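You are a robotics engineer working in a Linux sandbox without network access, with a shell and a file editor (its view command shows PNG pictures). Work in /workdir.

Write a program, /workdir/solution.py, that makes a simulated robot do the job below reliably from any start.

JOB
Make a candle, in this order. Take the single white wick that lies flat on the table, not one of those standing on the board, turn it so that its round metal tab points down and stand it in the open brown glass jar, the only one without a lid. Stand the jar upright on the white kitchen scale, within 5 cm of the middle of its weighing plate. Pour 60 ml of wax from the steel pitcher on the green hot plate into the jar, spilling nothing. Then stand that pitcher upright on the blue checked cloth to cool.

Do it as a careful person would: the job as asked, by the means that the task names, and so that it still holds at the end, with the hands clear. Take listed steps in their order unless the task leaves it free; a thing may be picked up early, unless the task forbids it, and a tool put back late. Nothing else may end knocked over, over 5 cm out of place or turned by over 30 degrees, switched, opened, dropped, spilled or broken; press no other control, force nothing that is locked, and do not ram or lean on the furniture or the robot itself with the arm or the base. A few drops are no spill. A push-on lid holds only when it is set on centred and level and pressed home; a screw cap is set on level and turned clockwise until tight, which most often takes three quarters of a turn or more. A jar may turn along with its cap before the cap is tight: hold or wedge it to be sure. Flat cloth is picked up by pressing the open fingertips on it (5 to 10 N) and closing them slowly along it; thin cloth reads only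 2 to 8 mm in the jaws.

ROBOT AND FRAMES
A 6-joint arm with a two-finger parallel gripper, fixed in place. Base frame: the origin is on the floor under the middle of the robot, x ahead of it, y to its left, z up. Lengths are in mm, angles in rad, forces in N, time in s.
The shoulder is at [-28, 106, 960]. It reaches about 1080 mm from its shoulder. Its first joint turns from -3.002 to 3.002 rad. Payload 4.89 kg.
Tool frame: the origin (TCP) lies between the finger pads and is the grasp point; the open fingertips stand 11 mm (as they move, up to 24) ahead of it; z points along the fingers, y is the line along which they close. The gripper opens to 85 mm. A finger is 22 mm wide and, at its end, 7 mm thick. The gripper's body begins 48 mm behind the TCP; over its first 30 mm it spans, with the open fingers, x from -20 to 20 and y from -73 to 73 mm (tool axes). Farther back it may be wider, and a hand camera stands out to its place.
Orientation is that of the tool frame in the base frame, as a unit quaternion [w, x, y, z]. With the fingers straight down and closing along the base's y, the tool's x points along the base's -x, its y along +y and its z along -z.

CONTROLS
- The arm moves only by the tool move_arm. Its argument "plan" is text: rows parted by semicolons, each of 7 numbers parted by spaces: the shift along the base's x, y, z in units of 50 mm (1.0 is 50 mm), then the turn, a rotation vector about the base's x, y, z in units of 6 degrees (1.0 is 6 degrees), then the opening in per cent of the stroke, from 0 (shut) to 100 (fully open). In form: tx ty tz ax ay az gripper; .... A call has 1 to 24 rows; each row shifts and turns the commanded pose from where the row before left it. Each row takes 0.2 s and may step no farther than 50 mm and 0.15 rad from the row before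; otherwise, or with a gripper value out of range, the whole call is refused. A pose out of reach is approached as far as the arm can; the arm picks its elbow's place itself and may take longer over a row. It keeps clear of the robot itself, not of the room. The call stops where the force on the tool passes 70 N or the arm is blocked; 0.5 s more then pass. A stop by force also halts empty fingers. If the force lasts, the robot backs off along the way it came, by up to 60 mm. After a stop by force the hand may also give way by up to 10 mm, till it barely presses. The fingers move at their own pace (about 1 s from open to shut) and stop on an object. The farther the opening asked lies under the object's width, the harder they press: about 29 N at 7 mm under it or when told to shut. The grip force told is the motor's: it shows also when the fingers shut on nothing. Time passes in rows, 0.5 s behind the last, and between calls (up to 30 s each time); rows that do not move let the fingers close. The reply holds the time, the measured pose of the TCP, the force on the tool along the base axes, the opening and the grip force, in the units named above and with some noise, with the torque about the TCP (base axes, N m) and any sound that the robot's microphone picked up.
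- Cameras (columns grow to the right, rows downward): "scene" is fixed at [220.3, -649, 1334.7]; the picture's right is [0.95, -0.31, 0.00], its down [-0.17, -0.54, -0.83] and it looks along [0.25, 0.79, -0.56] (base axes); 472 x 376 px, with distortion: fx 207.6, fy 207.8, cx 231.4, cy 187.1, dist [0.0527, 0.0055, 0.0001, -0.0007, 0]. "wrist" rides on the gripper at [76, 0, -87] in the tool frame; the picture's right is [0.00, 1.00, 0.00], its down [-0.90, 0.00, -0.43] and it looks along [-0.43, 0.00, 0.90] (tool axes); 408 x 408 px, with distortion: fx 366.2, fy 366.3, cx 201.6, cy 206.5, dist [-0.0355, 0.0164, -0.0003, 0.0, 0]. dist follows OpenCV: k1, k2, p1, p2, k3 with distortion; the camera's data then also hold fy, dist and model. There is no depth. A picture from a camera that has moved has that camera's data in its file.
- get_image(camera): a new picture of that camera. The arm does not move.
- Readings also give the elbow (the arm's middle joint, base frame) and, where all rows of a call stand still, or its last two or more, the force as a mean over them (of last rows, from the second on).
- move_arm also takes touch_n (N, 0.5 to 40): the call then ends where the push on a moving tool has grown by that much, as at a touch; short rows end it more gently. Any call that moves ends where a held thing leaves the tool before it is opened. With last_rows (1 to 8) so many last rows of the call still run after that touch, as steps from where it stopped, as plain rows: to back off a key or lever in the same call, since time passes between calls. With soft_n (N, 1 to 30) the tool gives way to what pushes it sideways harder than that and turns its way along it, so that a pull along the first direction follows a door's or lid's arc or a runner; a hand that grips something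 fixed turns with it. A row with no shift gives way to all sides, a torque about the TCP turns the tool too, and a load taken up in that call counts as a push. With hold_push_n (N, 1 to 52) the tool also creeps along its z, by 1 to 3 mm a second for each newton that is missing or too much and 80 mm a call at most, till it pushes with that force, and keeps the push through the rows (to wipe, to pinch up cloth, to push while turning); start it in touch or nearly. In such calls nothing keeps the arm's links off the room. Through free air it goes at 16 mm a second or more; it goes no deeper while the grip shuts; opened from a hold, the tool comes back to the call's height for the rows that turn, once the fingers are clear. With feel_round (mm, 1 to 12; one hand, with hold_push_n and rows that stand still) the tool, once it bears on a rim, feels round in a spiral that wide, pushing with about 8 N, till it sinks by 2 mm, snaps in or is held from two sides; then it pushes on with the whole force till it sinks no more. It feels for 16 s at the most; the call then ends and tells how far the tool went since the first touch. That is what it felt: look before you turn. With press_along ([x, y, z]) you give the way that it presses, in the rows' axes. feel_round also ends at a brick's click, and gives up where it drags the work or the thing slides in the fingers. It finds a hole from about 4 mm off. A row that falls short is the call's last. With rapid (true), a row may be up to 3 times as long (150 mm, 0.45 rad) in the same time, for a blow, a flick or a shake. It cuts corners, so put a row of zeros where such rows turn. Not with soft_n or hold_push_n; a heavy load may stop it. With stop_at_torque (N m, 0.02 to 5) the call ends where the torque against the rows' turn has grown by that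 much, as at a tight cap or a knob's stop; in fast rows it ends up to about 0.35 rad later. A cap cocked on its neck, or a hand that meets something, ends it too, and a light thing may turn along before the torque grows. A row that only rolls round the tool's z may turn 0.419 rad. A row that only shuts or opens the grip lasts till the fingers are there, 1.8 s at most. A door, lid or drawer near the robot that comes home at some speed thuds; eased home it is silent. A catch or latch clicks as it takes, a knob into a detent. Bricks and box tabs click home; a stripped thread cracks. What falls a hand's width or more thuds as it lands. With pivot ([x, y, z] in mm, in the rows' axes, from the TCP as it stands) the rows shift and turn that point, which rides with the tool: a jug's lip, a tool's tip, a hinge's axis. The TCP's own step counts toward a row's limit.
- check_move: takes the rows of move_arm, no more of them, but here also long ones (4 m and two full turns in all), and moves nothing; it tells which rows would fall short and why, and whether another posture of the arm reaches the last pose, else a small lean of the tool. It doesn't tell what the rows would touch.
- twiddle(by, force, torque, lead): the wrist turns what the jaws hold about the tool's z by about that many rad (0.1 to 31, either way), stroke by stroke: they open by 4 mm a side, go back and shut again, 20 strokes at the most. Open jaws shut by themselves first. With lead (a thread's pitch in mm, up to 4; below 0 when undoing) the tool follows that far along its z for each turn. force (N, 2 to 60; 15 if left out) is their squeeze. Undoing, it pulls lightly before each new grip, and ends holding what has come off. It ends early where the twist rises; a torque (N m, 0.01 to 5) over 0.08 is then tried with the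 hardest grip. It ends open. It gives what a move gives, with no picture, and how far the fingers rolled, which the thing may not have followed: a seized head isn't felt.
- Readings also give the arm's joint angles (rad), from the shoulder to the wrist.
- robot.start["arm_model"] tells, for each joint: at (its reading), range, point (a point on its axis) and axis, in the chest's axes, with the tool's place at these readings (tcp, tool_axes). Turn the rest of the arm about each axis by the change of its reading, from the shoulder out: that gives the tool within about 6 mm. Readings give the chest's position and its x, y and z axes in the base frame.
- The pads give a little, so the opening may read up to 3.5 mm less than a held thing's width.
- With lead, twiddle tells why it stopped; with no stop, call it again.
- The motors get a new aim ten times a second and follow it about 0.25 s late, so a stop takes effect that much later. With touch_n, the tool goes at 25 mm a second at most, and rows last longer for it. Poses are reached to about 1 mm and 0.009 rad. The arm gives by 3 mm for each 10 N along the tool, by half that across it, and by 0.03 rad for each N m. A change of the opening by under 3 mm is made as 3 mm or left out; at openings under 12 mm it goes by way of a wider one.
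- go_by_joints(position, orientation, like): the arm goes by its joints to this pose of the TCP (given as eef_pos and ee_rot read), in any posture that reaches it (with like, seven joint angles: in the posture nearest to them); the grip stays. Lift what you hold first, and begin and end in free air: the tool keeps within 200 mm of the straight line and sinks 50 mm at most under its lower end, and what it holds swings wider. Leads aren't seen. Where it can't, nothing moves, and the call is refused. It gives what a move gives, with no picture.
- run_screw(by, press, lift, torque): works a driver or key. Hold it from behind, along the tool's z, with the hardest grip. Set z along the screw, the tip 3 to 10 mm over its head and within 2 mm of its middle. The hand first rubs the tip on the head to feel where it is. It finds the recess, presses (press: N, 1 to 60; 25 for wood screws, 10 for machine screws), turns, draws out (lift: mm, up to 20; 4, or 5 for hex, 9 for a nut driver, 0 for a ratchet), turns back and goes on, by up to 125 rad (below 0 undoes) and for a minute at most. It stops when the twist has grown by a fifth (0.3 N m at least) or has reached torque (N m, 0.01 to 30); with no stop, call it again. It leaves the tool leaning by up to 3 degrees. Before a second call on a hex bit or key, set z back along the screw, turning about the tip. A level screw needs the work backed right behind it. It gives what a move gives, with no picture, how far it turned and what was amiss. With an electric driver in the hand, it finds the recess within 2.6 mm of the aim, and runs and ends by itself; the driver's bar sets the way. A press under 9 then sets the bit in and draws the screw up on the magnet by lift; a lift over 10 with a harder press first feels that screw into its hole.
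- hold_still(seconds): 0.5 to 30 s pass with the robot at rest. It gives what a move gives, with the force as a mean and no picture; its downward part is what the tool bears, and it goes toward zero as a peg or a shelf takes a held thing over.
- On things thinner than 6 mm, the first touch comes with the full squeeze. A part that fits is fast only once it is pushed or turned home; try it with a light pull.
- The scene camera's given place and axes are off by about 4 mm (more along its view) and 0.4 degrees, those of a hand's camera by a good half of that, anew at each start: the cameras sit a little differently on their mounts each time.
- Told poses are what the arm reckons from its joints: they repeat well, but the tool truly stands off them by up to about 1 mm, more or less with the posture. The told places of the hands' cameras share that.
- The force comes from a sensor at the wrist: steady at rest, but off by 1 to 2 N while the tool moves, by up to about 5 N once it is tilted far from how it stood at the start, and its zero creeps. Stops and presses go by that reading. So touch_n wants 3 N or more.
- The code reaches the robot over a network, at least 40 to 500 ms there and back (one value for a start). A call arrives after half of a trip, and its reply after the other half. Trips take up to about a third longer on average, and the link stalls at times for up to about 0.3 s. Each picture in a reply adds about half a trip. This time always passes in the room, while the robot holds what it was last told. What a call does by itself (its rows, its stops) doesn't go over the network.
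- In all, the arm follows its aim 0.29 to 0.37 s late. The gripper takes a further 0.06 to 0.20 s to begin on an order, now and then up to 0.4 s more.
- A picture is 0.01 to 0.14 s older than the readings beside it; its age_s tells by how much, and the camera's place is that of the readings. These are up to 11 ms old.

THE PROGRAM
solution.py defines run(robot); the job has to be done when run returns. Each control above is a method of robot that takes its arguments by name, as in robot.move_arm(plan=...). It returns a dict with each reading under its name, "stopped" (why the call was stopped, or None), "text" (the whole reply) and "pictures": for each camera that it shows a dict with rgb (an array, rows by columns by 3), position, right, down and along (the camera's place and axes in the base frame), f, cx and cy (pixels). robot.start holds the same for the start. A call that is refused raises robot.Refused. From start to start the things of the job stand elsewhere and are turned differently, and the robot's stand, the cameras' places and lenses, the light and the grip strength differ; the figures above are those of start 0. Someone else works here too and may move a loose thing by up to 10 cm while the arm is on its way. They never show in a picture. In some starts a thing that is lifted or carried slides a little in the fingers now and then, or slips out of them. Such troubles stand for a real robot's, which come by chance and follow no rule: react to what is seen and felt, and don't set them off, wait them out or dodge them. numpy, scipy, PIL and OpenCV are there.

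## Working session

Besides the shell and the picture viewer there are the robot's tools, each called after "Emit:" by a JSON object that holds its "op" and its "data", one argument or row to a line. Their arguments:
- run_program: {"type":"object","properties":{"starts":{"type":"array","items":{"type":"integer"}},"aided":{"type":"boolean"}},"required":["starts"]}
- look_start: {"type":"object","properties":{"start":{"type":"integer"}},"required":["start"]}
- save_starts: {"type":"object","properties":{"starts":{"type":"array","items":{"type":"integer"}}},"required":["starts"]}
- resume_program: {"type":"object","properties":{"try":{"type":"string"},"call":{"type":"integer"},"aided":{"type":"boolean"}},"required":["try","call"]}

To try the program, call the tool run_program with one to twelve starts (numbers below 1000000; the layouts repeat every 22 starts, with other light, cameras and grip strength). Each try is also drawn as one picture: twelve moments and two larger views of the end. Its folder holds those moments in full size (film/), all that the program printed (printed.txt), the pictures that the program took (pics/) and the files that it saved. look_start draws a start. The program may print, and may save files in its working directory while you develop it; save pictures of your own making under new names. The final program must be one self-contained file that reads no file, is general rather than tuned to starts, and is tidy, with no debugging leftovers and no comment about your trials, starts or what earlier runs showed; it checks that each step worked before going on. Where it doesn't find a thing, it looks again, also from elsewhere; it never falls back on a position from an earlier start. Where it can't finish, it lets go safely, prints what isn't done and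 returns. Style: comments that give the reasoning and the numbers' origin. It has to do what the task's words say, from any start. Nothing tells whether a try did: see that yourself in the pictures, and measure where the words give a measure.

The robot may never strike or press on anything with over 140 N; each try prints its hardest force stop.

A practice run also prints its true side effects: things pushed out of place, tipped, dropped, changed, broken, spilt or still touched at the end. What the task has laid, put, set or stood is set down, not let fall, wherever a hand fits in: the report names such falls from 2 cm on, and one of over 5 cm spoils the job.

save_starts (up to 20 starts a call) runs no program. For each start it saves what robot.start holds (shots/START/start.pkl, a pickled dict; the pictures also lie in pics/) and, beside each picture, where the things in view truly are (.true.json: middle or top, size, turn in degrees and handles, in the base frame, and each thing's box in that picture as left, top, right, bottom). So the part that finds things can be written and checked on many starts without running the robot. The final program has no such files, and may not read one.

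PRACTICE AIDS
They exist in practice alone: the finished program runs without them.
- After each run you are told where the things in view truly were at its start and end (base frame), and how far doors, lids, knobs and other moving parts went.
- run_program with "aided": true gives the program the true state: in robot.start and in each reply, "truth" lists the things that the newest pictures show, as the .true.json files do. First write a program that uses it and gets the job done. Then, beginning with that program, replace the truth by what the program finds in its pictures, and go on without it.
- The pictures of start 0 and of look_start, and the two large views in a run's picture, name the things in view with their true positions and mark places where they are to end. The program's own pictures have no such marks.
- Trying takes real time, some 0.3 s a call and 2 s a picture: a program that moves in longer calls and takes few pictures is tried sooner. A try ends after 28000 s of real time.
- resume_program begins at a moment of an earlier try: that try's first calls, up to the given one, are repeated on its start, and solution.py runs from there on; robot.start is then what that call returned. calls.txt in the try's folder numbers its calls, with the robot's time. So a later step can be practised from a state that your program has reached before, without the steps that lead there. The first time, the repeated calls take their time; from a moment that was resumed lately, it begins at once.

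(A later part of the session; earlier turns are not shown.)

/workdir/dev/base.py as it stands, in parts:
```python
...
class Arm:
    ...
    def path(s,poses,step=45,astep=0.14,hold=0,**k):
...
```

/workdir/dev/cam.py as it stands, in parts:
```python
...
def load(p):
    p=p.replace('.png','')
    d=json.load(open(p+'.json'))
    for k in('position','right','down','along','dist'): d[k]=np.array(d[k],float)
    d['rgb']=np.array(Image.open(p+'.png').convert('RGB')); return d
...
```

```bash
cd /workdir; ls; ls dev; ls runs | tail -40; cat dev/p1_geom.py
```

```text
dev
pics
runs
shots
solution.py
start0
tab.py
tab2.py
base.py
cam.py
collect.py
dbg.py
exp1.py
exp1d.py
exp2.py
exp3.py
h.py
kin.py
last.sh
m1.py
m2.py
m3.py
mont.py
p1_geom.py
p2_view.py
p3_find.py
show.py
t0.py
t1.py
t2.py
t3.py
t4.py
tags.py
turnplan.py
002_start1
004_start0
005_start0
006_start0
007_start0
008_start0
009_start0
010_start11
010_start6
011_start6
012_start1
012_start5
013_start1
013_start5
014_start5
015_start5
016_start5
017_start5
018_start1
018_start2
018_start3
018_start5
019_start10
019_start12
019_start13
019_start14
019_start15
019_start2
019_start4
019_start7
019_start8
019_start9
020_start8
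021_start8
022_start8
023_start8
024_start8
from collections import namedtuple

import cv2
import numpy as np
from scipy.optimize import least_squares
from scipy.spatial.transform import Rotation

UP = np.array([0.0, 0.0, 1.0])

# ---------------------------------------------------------------------------------------------
# Geometry.  Lengths are in mm; angles are in degrees, except for the arm's joints.
# ---------------------------------------------------------------------------------------------


class Trouble(Exception):
    """A step could not be done; the text says what is wrong."""


def unit(v):
    return v / (np.linalg.norm(v, axis=-1, keepdims=True) + 1e-12)


def wrap(angle):
    return (angle + 180.0) % 360.0 - 180.0


def way(heading):
    """Level unit vector that points along a heading."""
    return np.array([np.cos(np.radians(heading)), np.sin(np.radians(heading)), 0.0])


def heading_of(v):
    return float(np.degrees(np.arctan2(v[1], v[0])))


def level(p, z):
    """The point above or below p at height z."""
    return np.array([p[0], p[1], z], float)


def apart(a, b):
    """Distance on the table's plane."""
    return float(np.hypot(a[0] - b[0], a[1] - b[1]))


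def spin(vector):
    return Rotation.from_rotvec(vector, degrees=True).as_matrix()


def turn_between(rot_a, rot_b):
    return Rotation.from_matrix(rot_b @ rot_a.T).as_rotvec(degrees=True)


def attitude(heading, lean, camera_on_top=False):
    """Tool orientation whose fingers lean from straight down towards a heading.

    The jaws close level, across the heading.  The camera rides on the lower side of the
    leaning hand, or on the upper one.
    """
    down = np.diag([1.0, -1.0, -1.0] if camera_on_top else [-1.0, 1.0, -1.0])
    return spin([0, 0, heading]) @ spin([0, -lean, 0]) @ down


class Kinematics:
    """Closed-form model of the arm, elbow up, with the lengths that the robot tells."""

    def __init__(self, start):
        model = start["arm_model"]
        moving = [0, 1, 3, 4, 5, 6]                      # the third listed joint is fixed
        point, axis = np.array(model["point"])[moving], np.array(model["axis"])[moving]
        self.limits = np.array(model["range"])[moving]
        self.base = point[0] + start["chest position"]
        self.upper_arm = np.linalg.norm(np.cross(point[2] - point[1], axis[1]))
        self.forearm = np.linalg.norm(np.cross(point[3] - point[2], axis[1]))
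        self.offset = (point[4] - point[0]) @ axis[1]
        self.wrist = (point[4] - point[5]) @ axis[4]
        self.tool = (np.array(model["tcp"]) - point[4]) @ axis[5]

    def pose(self, q):
        out = way(np.degrees(q[0]))
        side = np.cross(UP, out)
        upper, fore, link = (np.sin(a) * out + np.cos(a) * UP
                             for a in (q[1], q[1] + q[2], q[1] + q[2] - q[3] + np.pi / 2))
        z = np.cross(side, link) * np.sin(q[4]) + side * np.cos(q[4])
        y = np.cross(link, z) * np.cos(q[5]) + link * np.sin(q[5])
        p = (self.base + self.upper_arm * upper + self.forearm * fore + self.offset * side
             + self.wrist * link + self.tool * z)
        return p, np.column_stack([np.cross(y, z), y, z])

    def joints(self, p, rot):
        """Joint angles for a pose, or None when it lies out of reach."""
        z, y = rot[:, 2], rot[:, 1]
        centre = p - self.tool * z - self.base
        radius = np.hypot(centre[0], centre[1])
        if radius <= self.offset:
            return None
        turret = np.arctan2(centre[1], centre[0]) - np.arcsin(self.offset / radius)
        out = way(np.degrees(turret))
        side = np.cross(UP, out)
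        link = unit(np.cross(z, side))
        a, b = (centre - self.wrist * link) @ out, (centre - self.wrist * link)[2]
        bend = ((a * a + b * b - self.upper_arm ** 2 - self.forearm ** 2)
                / (2 * self.upper_arm * self.forearm))
        if abs(bend) > 1:
            return None
        elbow = np.arccos(bend)
        shoulder = np.arctan2(a, b) - np.arctan2(self.forearm * np.sin(elbow),
                                                 self.upper_arm + self.forearm * bend)
        nod = shoulder + elbow + np.pi / 2 - np.arctan2(link @ out, link[2])
        middle = self.limits[3].mean()
        nod = (nod - middle + np.pi) % (2 * np.pi) - np.pi + middle
        return np.array([turret, shoulder, elbow, nod, np.arccos(np.clip(z @ side, -1, 1)),
                         np.arctan2(link @ y, np.cross(link, z) @ y)])

    def slack(self, poses):
        """Least room (rad) to a joint's end or a singular posture; negative if not doable."""
        least = np.inf
        for p, rot in poses:
            q = self.joints(p, rot)
            if q is None:
                return -1.0
            room = np.minimum(q - self.limits[:, 0], self.limits[:, 1] - q)
            # Near a stretched elbow or a straight wrist, small steps need large joint turns.
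            least = min(least, room.min(), q[2] - 0.15, q[4] - 0.25, np.pi - 0.25 - q[4])
        return least


# ---------------------------------------------------------------------------------------------
# The hand
# ---------------------------------------------------------------------------------------------

CAMERA_AT = np.array([76.0, 0.0, -87.0])      # wrist camera in the tool frame, as specified
CAMERA_LEAN = 25.5                            # it looks this much towards the fingers
STROKE = 85.0                                 # widest opening
TIP = 24.0                                    # how far nearly shut fingertips pass the TCP
PAD = 11.0                                    # half a finger's width
ROW_TIME = 0.2
MAX_ROWS = 24


class Hand:
    """Moves the tool along poses, and keeps the latest readings."""

    def __init__(self, robot):
        self.robot = robot
        self.model = Kinematics(robot.start)
        self.reading = robot.start
        self.opening = min(self.width, STROKE)
        self.p, self.rot = self.measured()                # the commanded pose

    @property
    def width(self):
        return self.reading["width"]

    def measured(self):
        w, x, y, z = self.reading["ee_rot"]
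        return np.array(self.reading["eef_pos"], float), Rotation.from_quat([x, y, z, w]).as_matrix()

    def _send(self, rows, **options):
        percent = min(100.0, 100.0 * self.opening / STROKE)
        plan = "; ".join(" ".join(f"{v:.5f}" for v in (*(shift / 50), *(turn / 6), percent))
                         for shift, turn in rows)
        self.reading = self.robot.move_arm(plan=plan, **options)

    def _lagging(self):
        """The arm gives by a few mm under load; more than that means a row fell short."""
        p, rot = self.measured()
        return np.linalg.norm(p - self.p) > 9 or np.linalg.norm(turn_between(rot, self.rot)) > 4

    def follow(self, poses, speed=200.0, turn_speed=40.0, touch=None):
        """Go through poses (mm/s, degrees/s).  With touch (N), tell if something was met."""
        rows, ends = [], []
        p, rot = self.p, self.rot
        for next_p, next_rot in poses:
            shift, turn = next_p - p, turn_between(rot, next_rot)
            count = max(1, int(np.ceil(max(np.linalg.norm(shift) / speed,
                                           np.linalg.norm(turn) / turn_speed) / ROW_TIME - 1e-6)))
            rows += [(shift / count, turn / count)] * count
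            ends += [(p + shift * k / count, spin(turn * k / count) @ rot)
                     for k in range(1, count + 1)]
            p, rot = next_p, next_rot
        for first in range(0, len(rows), MAX_ROWS):
            batch = rows[first:first + MAX_ROWS]
            self._send(batch, **({"touch_n": touch} if touch else {}))
            self.p, self.rot = ends[first + len(batch) - 1]
            stopped = self.reading["stopped"]
            if not stopped and self._lagging():
                self.wait(0.8)
            if stopped or self._lagging():
                self.p, self.rot = self.measured()
                if touch and stopped and "force" in stopped:
                    return True
                raise Halted(stopped or "a pose was out of reach")
        return False

    def move(self, p, rot=None, **options):
        return self.follow([(np.asarray(p, float), self.rot if rot is None else rot)], **options)

    def shift(self, by, **options):
        return self.move(self.p + by, **options)

    def swing(self, p, rot):
        """Free move with evenly turning joints, which can't run a joint into its end."""
        q_from, q_to = self.model.joints(self.p, self.rot), self.model.joints(p, rot)
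        if q_from is None or q_to is None:
            raise Halted("a pose was out of reach")
        path = [self.model.pose(q) for q in np.linspace(q_from, q_to, 13)]
        pace = max(max(np.linalg.norm(b[0] - a[0]) / 42, np.linalg.norm(turn_between(a[1], b[1])) / 7.5)
                   for a, b in zip(path, path[1:]))       # just under a row's 50 mm and 0.15 rad
        floor = min(self.p[2], p[2])
        path = [self.model.pose(q) for q in np.linspace(q_from, q_to, int(12 * pace) + 2)[1:]]
        self.follow([(level(at, max(at[2], floor)), r) for at, r in path], speed=240, turn_speed=42)

    def travel(self, p, rot, clearance):
        """Rise to a clear height, swing across and come down on a pose."""
        if self.p[2] < clearance - 1:
            self.move(level(self.p, clearance))
        self.swing(level(p, max(p[2], clearance)), rot)
        if p[2] < clearance:
            self.move(p)

    def set_opening(self, opening):
        self.opening = opening
        self._send([(np.zeros(3), np.zeros(3))] * 2)

    def wait(self, seconds):
        self.reading = self.robot.hold_still(seconds=seconds)

    def view(self):
        return View(self.robot.get_image(camera="wrist")["pictures"]["wrist"])


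class Halted(Trouble):
    """The arm stopped before the end of a move."""
```

```bash
cd /workdir; cat dev/p2_view.py dev/p3_find.py
```

```text
# ---------------------------------------------------------------------------------------------
# Pictures
# ---------------------------------------------------------------------------------------------


def blur(image, sigma):
    return cv2.GaussianBlur(image, (0, 0), max(sigma, 0.3))


def box_corners(xs, ys, zs):
    return np.array([(x, y, z) for x in xs for y in ys for z in zs], float)


class View:
    """A picture of the wrist camera, scaled so that the pale table reads 1 in every colour."""

    def __init__(self, picture, tool, width):
        self.at = np.array(picture["position"], float)
        self.axes = unit(np.array([picture["right"], picture["down"], picture["along"]], float))
        self.focal = np.array([picture["f"], picture.get("fy", picture["f"])])
        self.centre = np.array([picture["cx"], picture["cy"]])
        self.dist = np.array(picture.get("dist", np.zeros(5)), float)
        self.tool = tool
        rgb = np.asarray(picture["rgb"], np.float32)
        self.free = self._beside_hand(rgb.shape[:2], width)
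        # The table is the commonest bright thing in sight, so it tells exposure and colour cast.
        pixels = rgb[self.free > 0]
        low, high = np.percentile(pixels.sum(1), [65, 92])
        white = np.median(pixels[(pixels.sum(1) >= low) & (pixels.sum(1) <= high)], axis=0)
        self.glare = bool(white.min() > 245)
        self.colour = (rgb / white).astype(np.float32)
        self.grey = self.colour.mean(2)
        red, green, blue = cv2.split(np.log(blur(self.colour, 1.2) + 0.04))
        self.redness, self.yellowness = red - green, green - blue
        self.shade = blur(np.log(self.grey + 0.08), 0.9)      # edges count by their ratio

    def _beside_hand(self, shape, width):
        """1 where the fingers don't hide the room: pad, its backing and the linkage as boxes."""
        free = np.ones(shape, np.float32)
        p, rot = self.tool
        half, tip = width / 2, TIP - 13 * (width / STROKE) ** 2
        for side in (1, -1):
            for box in (box_corners((-12, 12), (half - 1, half + 9), (tip - 60, tip + 1)),
                        box_corners((-13, 13), (half + 4, half + 17), (tip - 60, tip - 9)),
                        box_corners((-20, 20), (half - 1, 75), (-55, tip - 50))):
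                uv = self.project(p + box * [1, side, 1] @ rot.T)
                cv2.fillConvexPoly(free, cv2.convexHull(np.round(uv).astype(np.int32)), 0)
        return cv2.erode(free, np.ones((5, 5), np.uint8), borderValue=0)

    def project(self, points):
        q = (np.asarray(points, float) - self.at) @ self.axes.T
        x, y = np.moveaxis(np.clip(q[..., :2] / np.maximum(q[..., 2:], 1e-3), -2, 2), -1, 0)
        k1, k2, p1, p2, k3 = self.dist
        r = x * x + y * y
        stretch = 1 + np.minimum(r, 1) * (k1 + np.minimum(r, 1) * (k2 + np.minimum(r, 1) * k3))
        return self.centre + self.focal * np.stack(
            [x * stretch + 2 * p1 * x * y + p2 * (r + 2 * x * x),
             y * stretch + 2 * p2 * x * y + p1 * (r + 2 * y * y)], -1)

    @staticmethod
    def read(image, uv):
        """The image's values at pixel places (rows of them, or one row); 0 outside."""
        uv = np.asarray(uv, np.float32)
        values = cv2.remap(image, uv.reshape(-1, uv.shape[-2], 2), None, cv2.INTER_LINEAR)
        return values.reshape(uv.shape[:-1])

    def sample(self, image, points):
        return self.read(image, self.project(points))

    def sees(self, points):
        return self.sample(self.free, points) > 0.99

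    def aim(self, z):
        """Where the picture's middle meets a height, and how far around that it shows."""
        along = self.axes[2]
        distance = (self.at[2] - z) / max(-along[2], 0.5)
        return level(self.at + along * distance, z), 0.7 * distance

    def plan(self, image, points, step, fill):
        """The image resampled on a grid of points (step in mm), and which of them are seen."""
        pixel = np.linalg.norm(points.mean((0, 1)) - self.at) / self.focal[0]
        uv = self.project(points)
        seen = self.read(self.free, uv) > 0.99
        flat = self.read(blur(image, 0.4 * step / pixel), uv)
        return np.where(seen, flat, fill).astype(np.float32), seen

    def contrast(self, uv, gap=1.5):
        """Change of shade from left to right across a line of pixels, and where it is seen."""
        normal = unit(np.gradient(uv, axis=-2))[..., ::-1] * [1, -1]
        left, right = uv - gap * normal, uv + gap * normal
        seen = np.minimum(self.read(self.free, left), self.read(self.free, right)) > 0.99
        return self.read(self.shade, right) - self.read(self.shade, left), seen


def grid(middle, heading, reach_along, reach_across, step):
    """Level grid of points about a middle; rows advance along the heading, columns to its left."""
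    a, b = (step * np.arange(-round(r / step), round(r / step) + 1)
            for r in (reach_along, reach_across))
    return middle + a[:, None, None] * way(heading) + b[None, :, None] * way(heading + 90)


def ring(radius, z, count=24):
    angles = np.linspace(0, 2 * np.pi, count, endpoint=False)
    return np.column_stack([radius * np.cos(angles), radius * np.sin(angles), np.full(count, z)])


def peaks(scores, count, spacing):
    """Indices of the highest scores of a map that keep a spacing (in cells) from each other."""
    scores, found = scores.copy(), []
    for _ in range(count):
        row, column = np.unravel_index(scores.argmax(), scores.shape)
        found.append((row, column))
        scores[max(row - spacing, 0):row + spacing + 1,
               max(column - spacing, 0):column + spacing + 1] = -np.inf
    return found


def climb(score, start, steps, halvings=4):
    """Pattern search for a nearby maximum; gives the place and its score."""
    x, steps = np.array(start, float), np.array(steps, float)
    moves = [np.array(m) - 1 for m in np.ndindex((3,) * len(x)) if 0 < sum(k != 1 for k in m) <= 2]
    best = score(x)
    for _ in range(halvings):
        for _ in range(12):
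            value, move = max(((score(x + m * steps), m) for m in moves), key=lambda c: c[0])
            if value <= best:
                break
            x, best = x + move * steps, value
        steps /= 2
    return x, best


# ---------------------------------------------------------------------------------------------
# Finding the things.  Their sizes are known; their places come from the pictures alone.
# Each finder gives a Sighting, or None.  With `near`, it only searches around that place.
# ---------------------------------------------------------------------------------------------

TABLE = 740.0                                 # height of the table top
PAN = TABLE + 18                              # the scale's weighing plate
PLATE = TABLE + 74                            # the hot plate's disc

JAR_RADIUS, JAR_HEIGHT, JAR_MOUTH = 35.5, 85.5, 29.5
JAR_SHELL = np.vstack([ring(34, 0.5, 36), ring(JAR_RADIUS, 4, 36), ring(JAR_RADIUS, 68, 36),
                       ring(32.5, JAR_HEIGHT, 36)])
JAR_CORE = np.vstack([ring(28, z, 8) for z in (8, 40, 75)] + [ring(10, z, 3) for z in (8, 40, 75)])

WICK_LENGTH, TAB_RADIUS = 120.0, 9.5

BUTTON_TO_DISPLAY = 55.0                      # sideways, between their middles
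DISPLAY_TO_PAN = 102.0                        # from the display's middle to the plate's

PITCHER_RADIUS, PITCHER_HEIGHT = 44.5, 115.0
LIP = np.array([55.0, 0.0, PITCHER_HEIGHT])   # pitcher's frame: x to the spout, z up from its base
TOE = np.array([44.0, 0.0, 0.0])              # the base's edge under the spout

CLOTH_SIDE = 260.0

Sighting = namedtuple("Sighting", "at heading score")


def search_area(view, z, near, reach):
    return view.aim(z) if near is None else (level(near, z), reach)


def best_of(sightings, least):
    best = max(sightings, key=lambda s: s.score, default=None)
    return best if best is not None and best.score >= least else None


def brownness(view):
    """Amber glass is dim, and redder than it is yellow; gold, wood and wax are yellower."""
    return ((view.grey < 0.85) & (view.redness > 0.05) & (view.yellowness > -0.01)
            & (view.yellowness < 1.4 * view.redness + 0.02)).astype(np.float32)


def jar_outline_score(view, foot, gap):
    """How much of the jar's outline is seen as darker inside than outside (0 to 1)."""
    hull = cv2.convexHull(view.project(foot + JAR_SHELL).astype(np.float32))[:, 0]
    hull = np.vstack([hull, hull[:1]])
    run = np.r_[0, np.cumsum(np.linalg.norm(np.diff(hull, axis=0), axis=1))]
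    even = np.linspace(0, run[-1], 72)
    change, seen = view.contrast(np.column_stack([np.interp(even, run, c) for c in hull.T]), gap)
    return np.tanh(change[seen] / 0.3).sum() / max(seen.sum(), 45)


def find_jar(view, near=None, floor=TABLE):
    """The foot of an upright brown jar whose mouth shows brown too, so has no lid on it."""
    brown = brownness(view)
    middle, reach = search_area(view, floor + 40, near, 130)
    feet = grid(level(middle, floor), 0, reach, reach, 7)
    filled = view.sample(brown * view.free, feet.reshape(-1, 1, 3) + JAR_CORE).mean(1)
    filled = blur(filled.reshape(feet.shape[:2]), 0.7)
    found = []
    for index in peaks(filled, 3, 8):
        if filled[index] < 0.25:
            break
        xy = feet[index][:2]
        size = view.focal[0] / np.linalg.norm(feet[index] - view.at)          # pixels per mm
        for gap, step in ((8 * size, 6), (3 * size, 2), (1.5, 1)):
            xy, score = climb(lambda xy: jar_outline_score(view, level(xy, floor), gap),
                              xy, [step, step], 2)
        foot = level(xy, floor)
        mouth = foot + np.vstack([ring(r, JAR_HEIGHT, 12) for r in (8, 16, 24)])
        seen = view.sees(mouth)
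        if seen.sum() < 12 or view.sample(brown, mouth[seen]).mean() > 0.3:
            found.append(Sighting(foot, 0.0, score))
    return best_of(found, 0.5)


def cord_image(view):
    """Brightness, with weight on the cord's cream colour."""
    red, green, blue = cv2.split(view.colour)
    return red + green - blue


def cord_scores(view, image, middle, heading, reach, step):
    """For each place of a grid, how clearly a cord lies there along the heading."""
    points = grid(middle, heading, reach[0], reach[1], step)
    flat, seen = view.plan(image, points, step, 0.0)
    piece, flank = round(22 / step), round(3.5 / step)
    flat = cv2.blur(flat, (1, piece))
    left, right = np.roll(flat, flank, 1), np.roll(flat, -flank, 1)
    # A thin pale line with plain table on both sides, unlike the gleam on a pen or a tray.
    ridge = np.where(np.minimum(left, right) > 0.7, flat - np.maximum(left, right), -0.1)
    pieces = np.sort([np.roll(ridge, k * piece, 0) for k in range(-2, 3)], axis=0)
    return points, pieces[:3].mean(0)


def find_wick(view, near=None):
    """The middle of a wick that lies flat, and the heading from its free end to its tab."""
    image = cord_image(view)
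    middle, reach = search_area(view, TABLE + 5, near, 170)
    lines = []
    for heading in np.arange(0, 180, 2.5):
        points, scores = cord_scores(view, image, middle, heading, (reach, reach), 1.2)
        lines += [Sighting(points[i], heading, scores[i]) for i in peaks(scores, 2, 25)]
    found = []
    for _ in range(6):
        line = max(lines, key=lambda s: s.score)
        if line.score < 0.012:
            break
        found.append(examine_cord(view, image, line))
        lines = [s for s in lines if apart(s.at, line.at) > 15] or [line._replace(score=0)]
    return best_of(found, 0.015)


def examine_cord(view, image, line):
    """Settle a line's place, and see that it has a wick's length and a tab at one end."""
    def strip(shift, turn):
        points = grid(line.at + shift * way(line.heading + 90), line.heading + turn, 100, 12, 1.0)
        return points, *view.plan(image, points, 0.7, 1.0)

    def ridge(flat):
        return flat[:, 11:14].mean(1) - (flat[:, 8] + flat[:, 9] + flat[:, 15] + flat[:, 16]) / 4

    (shift, turn), _ = climb(lambda x: ridge(strip(*x)[1])[55:146].mean(), [0, 0], [0.8, 1.0], 3)
    points, flat, seen = strip(shift, turn)
    cord = np.clip(ridge(flat), -0.02, 2 * line.score) - 0.4 * line.score
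    # The tab stands on its edge across the cord: it and its shadow are darker than the table.
    wings = np.minimum(flat[:, 4:10].mean(1), 1.3) + np.minimum(flat[:, 15:21].mean(1), 1.3)
    dark = np.median(wings) - np.convolve(wings, np.ones(5) / 5, "same")
    half = round(WICK_LENGTH / 2)
    fits = [(cord[at - half + 3:at + half - 2].mean() + 0.05 * dark[at + end * (half - 2)], at, end)
            for at in range(half + 5, len(cord) - half - 5) for end in (1, -1)]
    _, at, end = max(fits)
    has_tab = dark[at + end * (half - 2)] > 0.12 and seen[at + end * half, 12]
    return Sighting(points[at, 12], wrap(line.heading + turn + (0 if end > 0 else 180)),
                    line.score if has_tab else 0.0)
```

```bash
cd /workdir; cat dev/collect.py; cat dev/h.py; cat dev/t2.py; cat dev/tags.py
```

```text
import pickle
def run(robot):
    log=[]
    try: job(robot,log)
    except Halted as e: print('halted after',log[-1]['tag'],e)
    finally: pickle.dump(log,open('data.pkl','wb'))
def job(robot,log):
    h=Hand(robot); T={}
    def see(tag):
        r=robot.get_image(camera='wrist')
        for t in r['truth']:
            n=t['name']
            if n=='pouring pitcher' and abs(t['yaw']-30)<1 and t['centre'][1]>200 and t['centre'][0]>950 and t['centre'][2]<800: continue
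            T[n]=t
        log.append(dict(tag=tag,pic=r['pictures']['wrist'],truth=dict(T),width=h.width,pose=h.measured(),force=h.reading['force'],time=h.reading['time'],sound=h.reading.get('sound'),grip=h.reading['gripper_force']))
        return View(r['pictures']['wrist'])
    def look(tag,target,dist,tilt=0,heading=0,top=False,clear=950):
        R=attitude(heading,tilt+(CAMERA_LEAN if top else -CAMERA_LEAN),top)
        cam=np.array(target,float)+dist*(UP*np.cos(np.radians(tilt))-way(heading)*np.sin(np.radians(tilt)))
        h.travel(cam-R@CAMERA_AT,R,clear); return see(tag)
    c=lambda n:np.array(T[n].get('centre',T[n].get('top')))
    for i,(x,y,d,tl) in enumerate([(730,-270,560,20),(950,20,560,25),(780,400,540,20),(470,340,470,0),(480,40,470,0)]):
        look('survey%d'%i,[x,y,740],d,tl)
    look('jar_top',level(c('candle jar'),825),260,0,heading_of(c('candle jar')))
    look('wick_top',c('waxed wick'),260)
    def tipgrip(P,H,lean):
        R=attitude(H,lean,True); return level(P,740)-R@[-PAD if lean else 0,0,TIP],R
    def ok(P,H,lean):
        p,R=tipgrip(P,H,lean); return h.model.slack([(p,R),(p+[0,0,140],R)])
    W=c('waxed wick'); psi=24; h.opening=24
    if ok(W-way(psi)*42,psi,42)<0.06:
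        d=min((d for d in range(-120,121,10) if ok(W-way(psi+d)*42,psi+d,42)>0.15),key=abs)
        fl=max((0,180),key=lambda f:min(ok(W,psi+f+d*t,0) for t in np.linspace(0,1,9)))
        print('turn wick',d,fl)
        p,R=tipgrip(W,psi+fl,0); h.travel(p+[0,0,40],R,900); see('wick_pre0')
        W=c('waxed wick'); p,R=tipgrip(W,psi+fl,0); h.move(p+[0,0,40])
        h.move(p+[0,0,8],speed=60); h.shift([0,0,-16],speed=10,touch=4); h.shift([0,0,.5]); h.set_opening(0); h.shift([0,0,5],speed=25)
        h.move(h.p,attitude(psi+fl+d,0,True)); h.shift([0,0,-5],speed=15); h.set_opening(24); h.shift([0,0,60]); psi+=d
        h.opening=85; look('wick_top',c('waxed wick'),260); h.opening=24
    u=way(psi); R=attitude(psi,42,True)
    def wp(): return tipgrip(c('waxed wick')-u*42,psi,42)[0]
    h.travel(wp()+[0,0,35],R,900); see('wick_pre')
    h.move(wp()+[0,0,8],speed=60); h.shift([0,0,-16],speed=10,touch=4)
    h.set_opening(0); see('wick_grip')
    h.shift([0,0,60],speed=100); see('wick_held')
    J=c('candle jar')
    H=max(range(-60,150,10),key=lambda H:h.model.slack([(level(J,795)-attitude(H,45)[:,2]*b,attitude(H,45)) for b in(0,100)])-0.002*abs(H-heading_of(J)))
    R=attitude(H,52)
    R0=attitude(H,15)
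    h.travel(level(J,1000)-way(H)*60,R0,950); see('jar_wick_far'); J=c('candle jar')
    h.move(level(J,955)-way(H)*25,R); see('jar_wick_above'); J=c('candle jar')
    h.move(level(J,955)-way(H)*25,R)
    h.shift([0,0,-75],speed=60); h.shift([0,0,-35],speed=10,touch=3); see('wick_touch')
    h.set_opening(25); h.shift(-R[:,2]*90,speed=75); see('wick_stood')
    h.opening=85
    look('jar_wick_top',level(c('candle jar'),825),260,20,H)
    look('scale_top',c('kitchen scale pan')-[40,0,0],330,10)
    S=c('kitchen scale pan'); J=c('candle jar'); R=attitude(H,45)
    h.travel(level(J,795)-R[:,2]*100,R,950); see('jar_pre'); J=c('candle jar')
    h.move(level(J,795)-R[:,2]*100); h.move(level(J,795),speed=70); h.set_opening(0); see('jar_grip')
    h.shift([0,0,35],speed=30); see('jar_held')
    h.move(level(S+[-50,0,0],830),attitude(20,45),speed=70,turn_speed=20); see('jar_over')
    h.move(level(S+[5,-8,0],830),speed=50); h.shift([0,0,-28],speed=10,touch=4); see('jar_down')
    h.set_opening(85); h.shift(-h.rot[:,2]*100,speed=75); see('jar_left')
    look('scale_jar',level(S-[30,0,0],758),330,15)
    plate=level(c('hot plate'),814)
    def pit():
        t=T['pouring pitcher']; return level(np.array(t['centre'])+23.5*way(t['yaw']),814),t['yaw']
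    def pinch(B,H,side,lean=45):
        R=attitude(H,lean)
        corner=B+way(H+90*side)*43.5+[0,0,115-17]
        return corner-R@[PAD,0,TIP],R
    for k in range(4):
        h.opening=85
        look('pitcher_top',plate+[0,0,115],255,15,18,True,1000); B,yaw=pit()
        if 15<yaw<70 and apart(B,plate)<70 and h.model.slack([(B-k*way(yaw)+[0,0,95],attitude(yaw,72,True)) for k in (81,150)])>0.12: break
        goal=plate+[-15,0,0]
        best=None
        for side in(1,-1):
            ends=[H for H in range(-60,61,5) if h.model.slack([pinch(goal+[0,0,z],H,side) for z in (0,40)])>0.1]
            for H0 in range(-60,61,5):
                sl=h.model.slack([pinch(B+[0,0,z],H0,side) for z in (0,40)])
                if not 50<abs(wrap(H0+90*side-yaw))<135 or sl<0.1: continue
                for H1 in ends:
                    cc=(-abs(wrap(35-yaw-H1+H0))-0.02*(abs(H0)+abs(H1)),H0,H1,side)
                    if best is None or cc>best: best=cc
        _,H0,H1,side=best; need=H1-H0; fr=1
        p,R=pinch(B,H0,side)
        h.opening=32
        h.travel(p+[0,0,40],R,1000); see('pinch_pre')
        if apart(pit()[0],B)>4: continue
        h.move(p,speed=40); h.set_opening(0)
        h.shift([0,0,5],speed=15)
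        h.follow([pinch(B+(goal-B)*t+[0,0,5],H0+need*fr*t,side) for t in np.linspace(0,1,int(abs(need*fr)/4)+4)[1:]])
        see('pinch_held'); h.shift([0,0,-9],speed=10,touch=5); h.set_opening(32)
        h.shift([0,0,40],speed=60)
    R=attitude(yaw,72,True); G=B-81*way(yaw)+[0,0,95]
    h.opening=50
    h.travel(G-R[:,2]*70,R,1000); see('handle_pre'); B,yaw=pit(); R=attitude(yaw,72,True); G=B-81*way(yaw)+[0,0,95]
    h.move(G-R[:,2]*70,R)
    h.move(G,speed=50); h.set_opening(0); see('handle_grip')
    LIP=np.array([55.,0,115]); TOE=np.array([44.,0,0]); hold={}
    def prot(hd,al): return spin([0,0,hd])@spin([0,al,0])
    def measure(tag):
        v=see(tag); t=T['pouring pitcher']; r=prot(t['yaw'],t['tilt']); b=np.array(t['centre'])-r@[-23.5,0,57.5]
        p,R=h.measured(); hold['p'],hold['r']=R.T@(b-p),R.T@r
        return v
    def pose(at,hd,al,pt=LIP):
        r=prot(hd,al); R=r@hold['r'].T; return at-r@pt-R@hold['p'],R
    def now(pt):
        return h.p+h.rot@(hold['p']+hold['r']@pt)
    hold['p'],hold['r']=h.rot.T@(B-h.p),h.rot.T@prot(yaw,0)
    toe=now(TOE)
    h.follow([pose(toe+UP*3*t,yaw,28*t,TOE) for t in np.linspace(0,1,15)[1:]]+[pose(toe+UP*20,yaw,28,TOE)],speed=50); h.wait(1); measure('handle_held')
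    L0=now(LIP); J=level(c('candle jar'),843.5); H=75
    def at(al): return pose(J-way(H)*15+UP*np.interp(al,[20,30,35,48],[36,24,20,13]),H,al)
    La=J-way(H)*75+UP*70
    h.follow([pose(L0+(La-L0)*t+UP*70*np.sin(np.pi*t),yaw+(H-yaw)*t,28) for t in (1-np.cos(np.linspace(0,np.pi,37)[1:]))/2]); measure('pour_near')
    J=level(c('candle jar'),843.5)
    h.follow([at(36)],speed=50,turn_speed=10); measure('pour36'); J=level(c('candle jar'),843.5); S=c('kitchen scale pan')
    h.follow([at(40)],speed=50,turn_speed=10)
    X,Y=np.meshgrid(np.linspace(-8,8,17),np.linspace(-24,24,49),indexing='ij')
    def disp(v):
        uv=v.project(np.stack([S[0]-102+X,S[1]+Y,758+0*X],-1)).astype(np.float32)
        d=cv2.remap(cv2.GaussianBlur(v.rgb.mean(2),(0,0),.8),uv[...,0],uv[...,1],cv2.INTER_LINEAR); return d
    al=40; prev=disp(see('pour40')); n=0
    while al<76 and n<4:
        d=(6 if al<46 else 2) if n==0 else 1.5
        h.follow([at(al+d*t) for t in(.33,.66,1)]); al+=d; h.wait(1)
        cur=disp(see('pour%d'%al))
        m=cv2.matchTemplate(cur,prev[2:-2,3:-3],cv2.TM_CCOEFF_NORMED).max(); prev=cur
        if n or m<0.88: n+=1
    h.follow([at(a) for a in np.linspace(al,36,14)[1:]]); h.wait(1); measure('poured')
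    h.follow([pose(La,H,28)],speed=60)
    C=c('cleaning cloth'); Lb=level(C,1010)+[-120,60,0]
    h.follow([pose(La+(Lb-La)*t+UP*70*np.sin(np.pi*t),H+(0-H)*t,28) for t in (1-np.cos(np.linspace(0,np.pi,37)[1:]))/2]); measure('cloth_far')
    C=c('cleaning cloth'); t0=now(TOE); t1=level(C,741+30)+way(5)*54
    h.follow([pose(t0+(t1-t0)*t,5*t,28-8*t,TOE) for t in np.linspace(0,1,15)[1:]],speed=100); measure('cloth_near')
    h.follow([pose(t1-UP*20,5,20,TOE)],speed=50); h.shift([0,0,-20],speed=10,touch=3); measure('cloth_touch')
    toe=now(TOE)
    h.follow([pose(toe,5,a,TOE) for a in np.linspace(20,0,12)[1:]]); see('cloth_down')
    h.set_opening(50); h.shift(-h.rot[:,2]*70,speed=50); see('cloth_left')
    h.opening=85
    look('cloth_top',level(C,740),450,15,0,False,1000)
import pickle,glob,sys,re,time,numpy as np,cv2
from PIL import Image,ImageDraw
for f in ('p1_geom','p2_view','p3_find'):
    try: exec(compile(open('/workdir/dev/%s.py'%f).read(),f,'exec'))
    except FileNotFoundError: pass
RUNS=sorted(glob.glob('/workdir/runs/01[89]_*'))+['/workdir/runs/013_start5','/workdir/runs/013_start1']
def entries(rx,runs=None):
    for d in runs or RUNS:
        for e in pickle.load(open(d+'/data.pkl','rb')):
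            if re.fullmatch(rx,e['tag']):
                e['name']=d.split('/')[-1].replace('start','')+' '+e['tag']; e['v']=View(e['pic'],e['pose'],e['width']); yield e
def cen(e,n):
    t=e['truth'].get(n); return None if t is None else np.array(t.get('centre',t.get('top')))
def sheet(ims,cols,out='/workdir/pics/m.png'):
    w,h=max(i.shape[1] for i,_ in ims),max(i.shape[0] for i,_ in ims);W=Image.new('RGB',(w*min(cols,len(ims)),h*((len(ims)+cols-1)//cols)))
    for k,(i,t) in enumerate(ims):
        if i.dtype!=np.uint8: i=np.clip(i*255,0,255).astype(np.uint8)
        i=Image.fromarray(np.ascontiguousarray(i)).convert('RGB'); ImageDraw.Draw(i).text((2,2),t,fill=(255,0,0)); W.paste(i,(w*(k%cols),h*(k//cols)))
    W.save(out)
def draw(im,uv,c=(0,255,0)):
    for u,v in np.reshape(uv,(-1,2)):
        if 0<=u<407 and 0<=v<407: im[int(round(v)),int(round(u))]=c
    return im
exec(open('/workdir/dev/h.py').read())
import collections
R=collections.defaultdict(list); t0=time.time();n=0
for e in entries(sys.argv[1] if len(sys.argv)>1 else 'survey.|wick_top|wick_pre'):
    v=e['v']; c=cen(e,'waxed wick')
    near=None if e['tag'].startswith(('survey')) else c+[15,-10,0]
    s=find_wick(v,near); n+=1
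    vis=0 if c is None else v.sees(c+np.outer(np.linspace(-60,60,9),way(24))).mean()
    if s is None:
        if vis>0.95: print('MISS',e['name'],round(vis,2))
    elif c is None or apart(s.at,c)>6 or not 20<s.heading<80: print('OFF',e['name'],np.round(s.at),c,round(s.heading),round(s.score,3),round(vis,2))
    else: R[e['tag']].append((apart(s.at,c),s.score,(s.at-c)@way(s.heading),s.heading))
for k,a in R.items(): a=np.array(a); print(k,len(a),'err mean %.1f max %.1f'%(a[:,0].mean(),a[:,0].max()),'score min %.3f'%a[:,1].min(),'along %.1f'%a[:,2].mean(),np.round(a[:,3]))
print((time.time()-t0)/n)
import pickle,sys,re,numpy as np
from PIL import Image,ImageDraw
# tags.py cols scale regex runs...
cols,sc,rx=int(sys.argv[1]),float(sys.argv[2]),sys.argv[3];ims=[]
for d in sys.argv[4:]:
    for e in pickle.load(open(d+'/data.pkl','rb')):
        if re.fullmatch(rx,e['tag']):
            i=Image.fromarray(e['pic']['rgb']);i=i.resize((int(i.width*sc),int(i.height*sc)),Image.LANCZOS)
            ImageDraw.Draw(i).text((2,2),d[5:]+' '+e['tag'],fill=(255,0,0));ims.append(i)
w,h=ims[0].size;W=Image.new('RGB',(w*min(cols,len(ims)),h*((len(ims)+cols-1)//cols)))
for k,i in enumerate(ims):W.paste(i,(w*(k%cols),h*(k//cols)))
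W.save('pics/m.png')
```

```bash
cd /workdir; python dev/tags.py 5 0.75 'survey.' runs/019_start4 runs/019_start13 runs/019_start14; cp pics/m.png pics/a.png; python dev/tags.py 5 0.75 'scale_top|scale_jar|pitcher_top|handle_pre|handle_held|pour_near|pour40|cloth_far|cloth_near|cloth_top|jar_wick_far|jar_wick_above|wick_held|jar_pre|jar_over|jar_wick_top|wick_pre|pinch_pre' runs/019_start4; ls runs/019_start4
```

```text
calls.txt
data.pkl
film
film.png
pics
printed.txt
solution.py
```

View /workdir/pics/a.png

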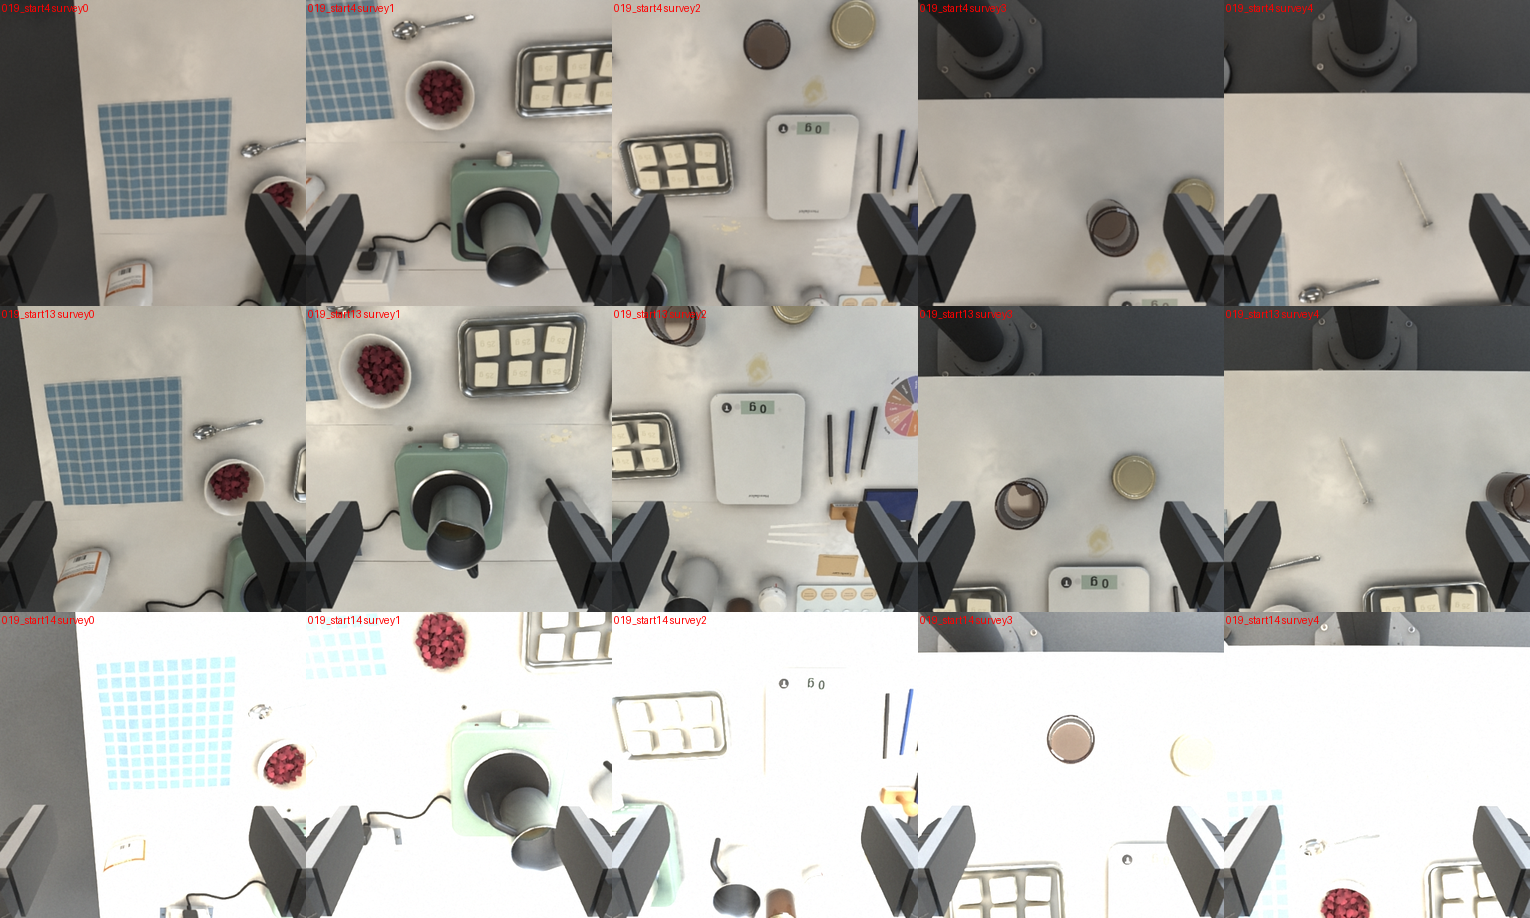

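View /workdir/pics/m.png

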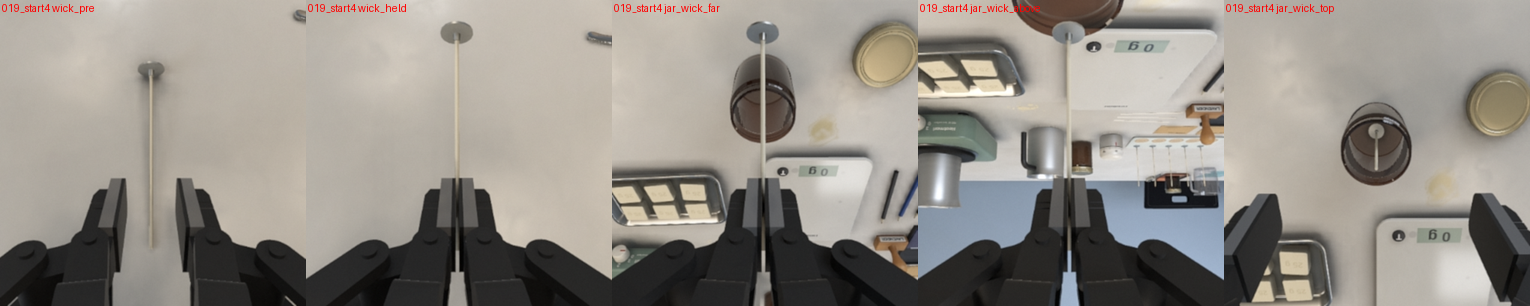

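```bash
cd /workdir; python dev/tags.py 5 0.75 'scale_top|scale_jar|pitcher_top|handle_pre|handle_held|pour_near|pour40|cloth_far|cloth_near|cloth_top|jar_pre|jar_over|pinch_pre|pour58|cloth_left' runs/019_start13; for d in runs/018_* runs/019_* runs/02*; do python - <<E
import pickle,os
p="$d/data.pkl"
if os.path.exists(p):
    l=pickle.load(open(p,'rb')); print("$d",len(l),l[-1]['tag'] if isinstance(l[-1],dict) else '')
E
done; cat dev/exp3.py
```

```text
runs/018_start1 58 final
runs/018_start2 27 pitcher_top
runs/018_start3 52 final
runs/018_start5 55 final
runs/019_start10 15 jar_wick_top
runs/019_start12 55 cloth_top
runs/019_start13 53 cloth_top
runs/019_start14 51 cloth_down
runs/019_start15 17 jar_wick_top
runs/019_start2 59 cloth_top
runs/019_start4 15 jar_wick_top
runs/019_start7 53 cloth_top
runs/019_start8 15 jar_wick_top
runs/019_start9 48 cloth_touch
def run(robot):
    h=Hand(robot); T={}
    def see():
        r=robot.get_image(camera='wrist')
        for t in r['truth']:
            if t['name']=='pouring pitcher' and t['foot_top_z'][0]<750 and t['centre'][1]>200: continue
            T[t['name']]=t
        return T['pouring pitcher']
    def pit():
        t=T['pouring pitcher']; return level(np.array(t['centre'])+23.5*way(t['yaw']),814),t['yaw']
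    see(); h.opening=40
    for k,(lean,z,gap) in enumerate([(60,94,-1),(60,91,-1),(60,88,-1),(66,91,-1),(66,88,-1),(72,94,-1),(72,91,-1),(72,88,-1),(54,97,-1),(54,93,-1),(54,89,-1),(60,91,2),(66,91,2)]):
      try:
        B,yaw=pit(); R=attitude(yaw,lean,True); e=way(yaw)
        corner=R@[PAD,0,TIP]
        G=B-e*(44.5+gap+corner@e)+UP*z
        if h.model.slack([(G,R),(G-R[:,2]*60,R)])<0.03: print(lean,'no'); continue
        if k==0: h.travel(G-R[:,2]*60,R,1000)
        h.move(G-R[:,2]*60,R); h.move(G,speed=50); h.set_opening(0); g=h.reading['gripper_force']; t=see(); off=(G-pit()[0])@e
        h.shift([0,0,45],speed=30); o=[see()['tilt']]
        for amp in (48,80,115,148):
            if o[-1]>8: break
            h._send([(UP*amp*sg,np.zeros(3)) for sg in (1,0,-1,0)*3],rapid=True); h.wait(1); o.append(see()['tilt'])
        c=o[-1]
        print(lean,z,gap,'G %.1f'%off,'grip',g,'w',h.width,'tilt',o)
        if c>8:
            h.shift([0,0,-45],speed=12,touch=3); h.move(G,speed=12)
        else: h.shift([0,0,-45],speed=12)
        h.set_opening(40); h.shift(-R[:,2]*60,speed=60); see()
      except Halted as ex: print(lean,ex); break
```

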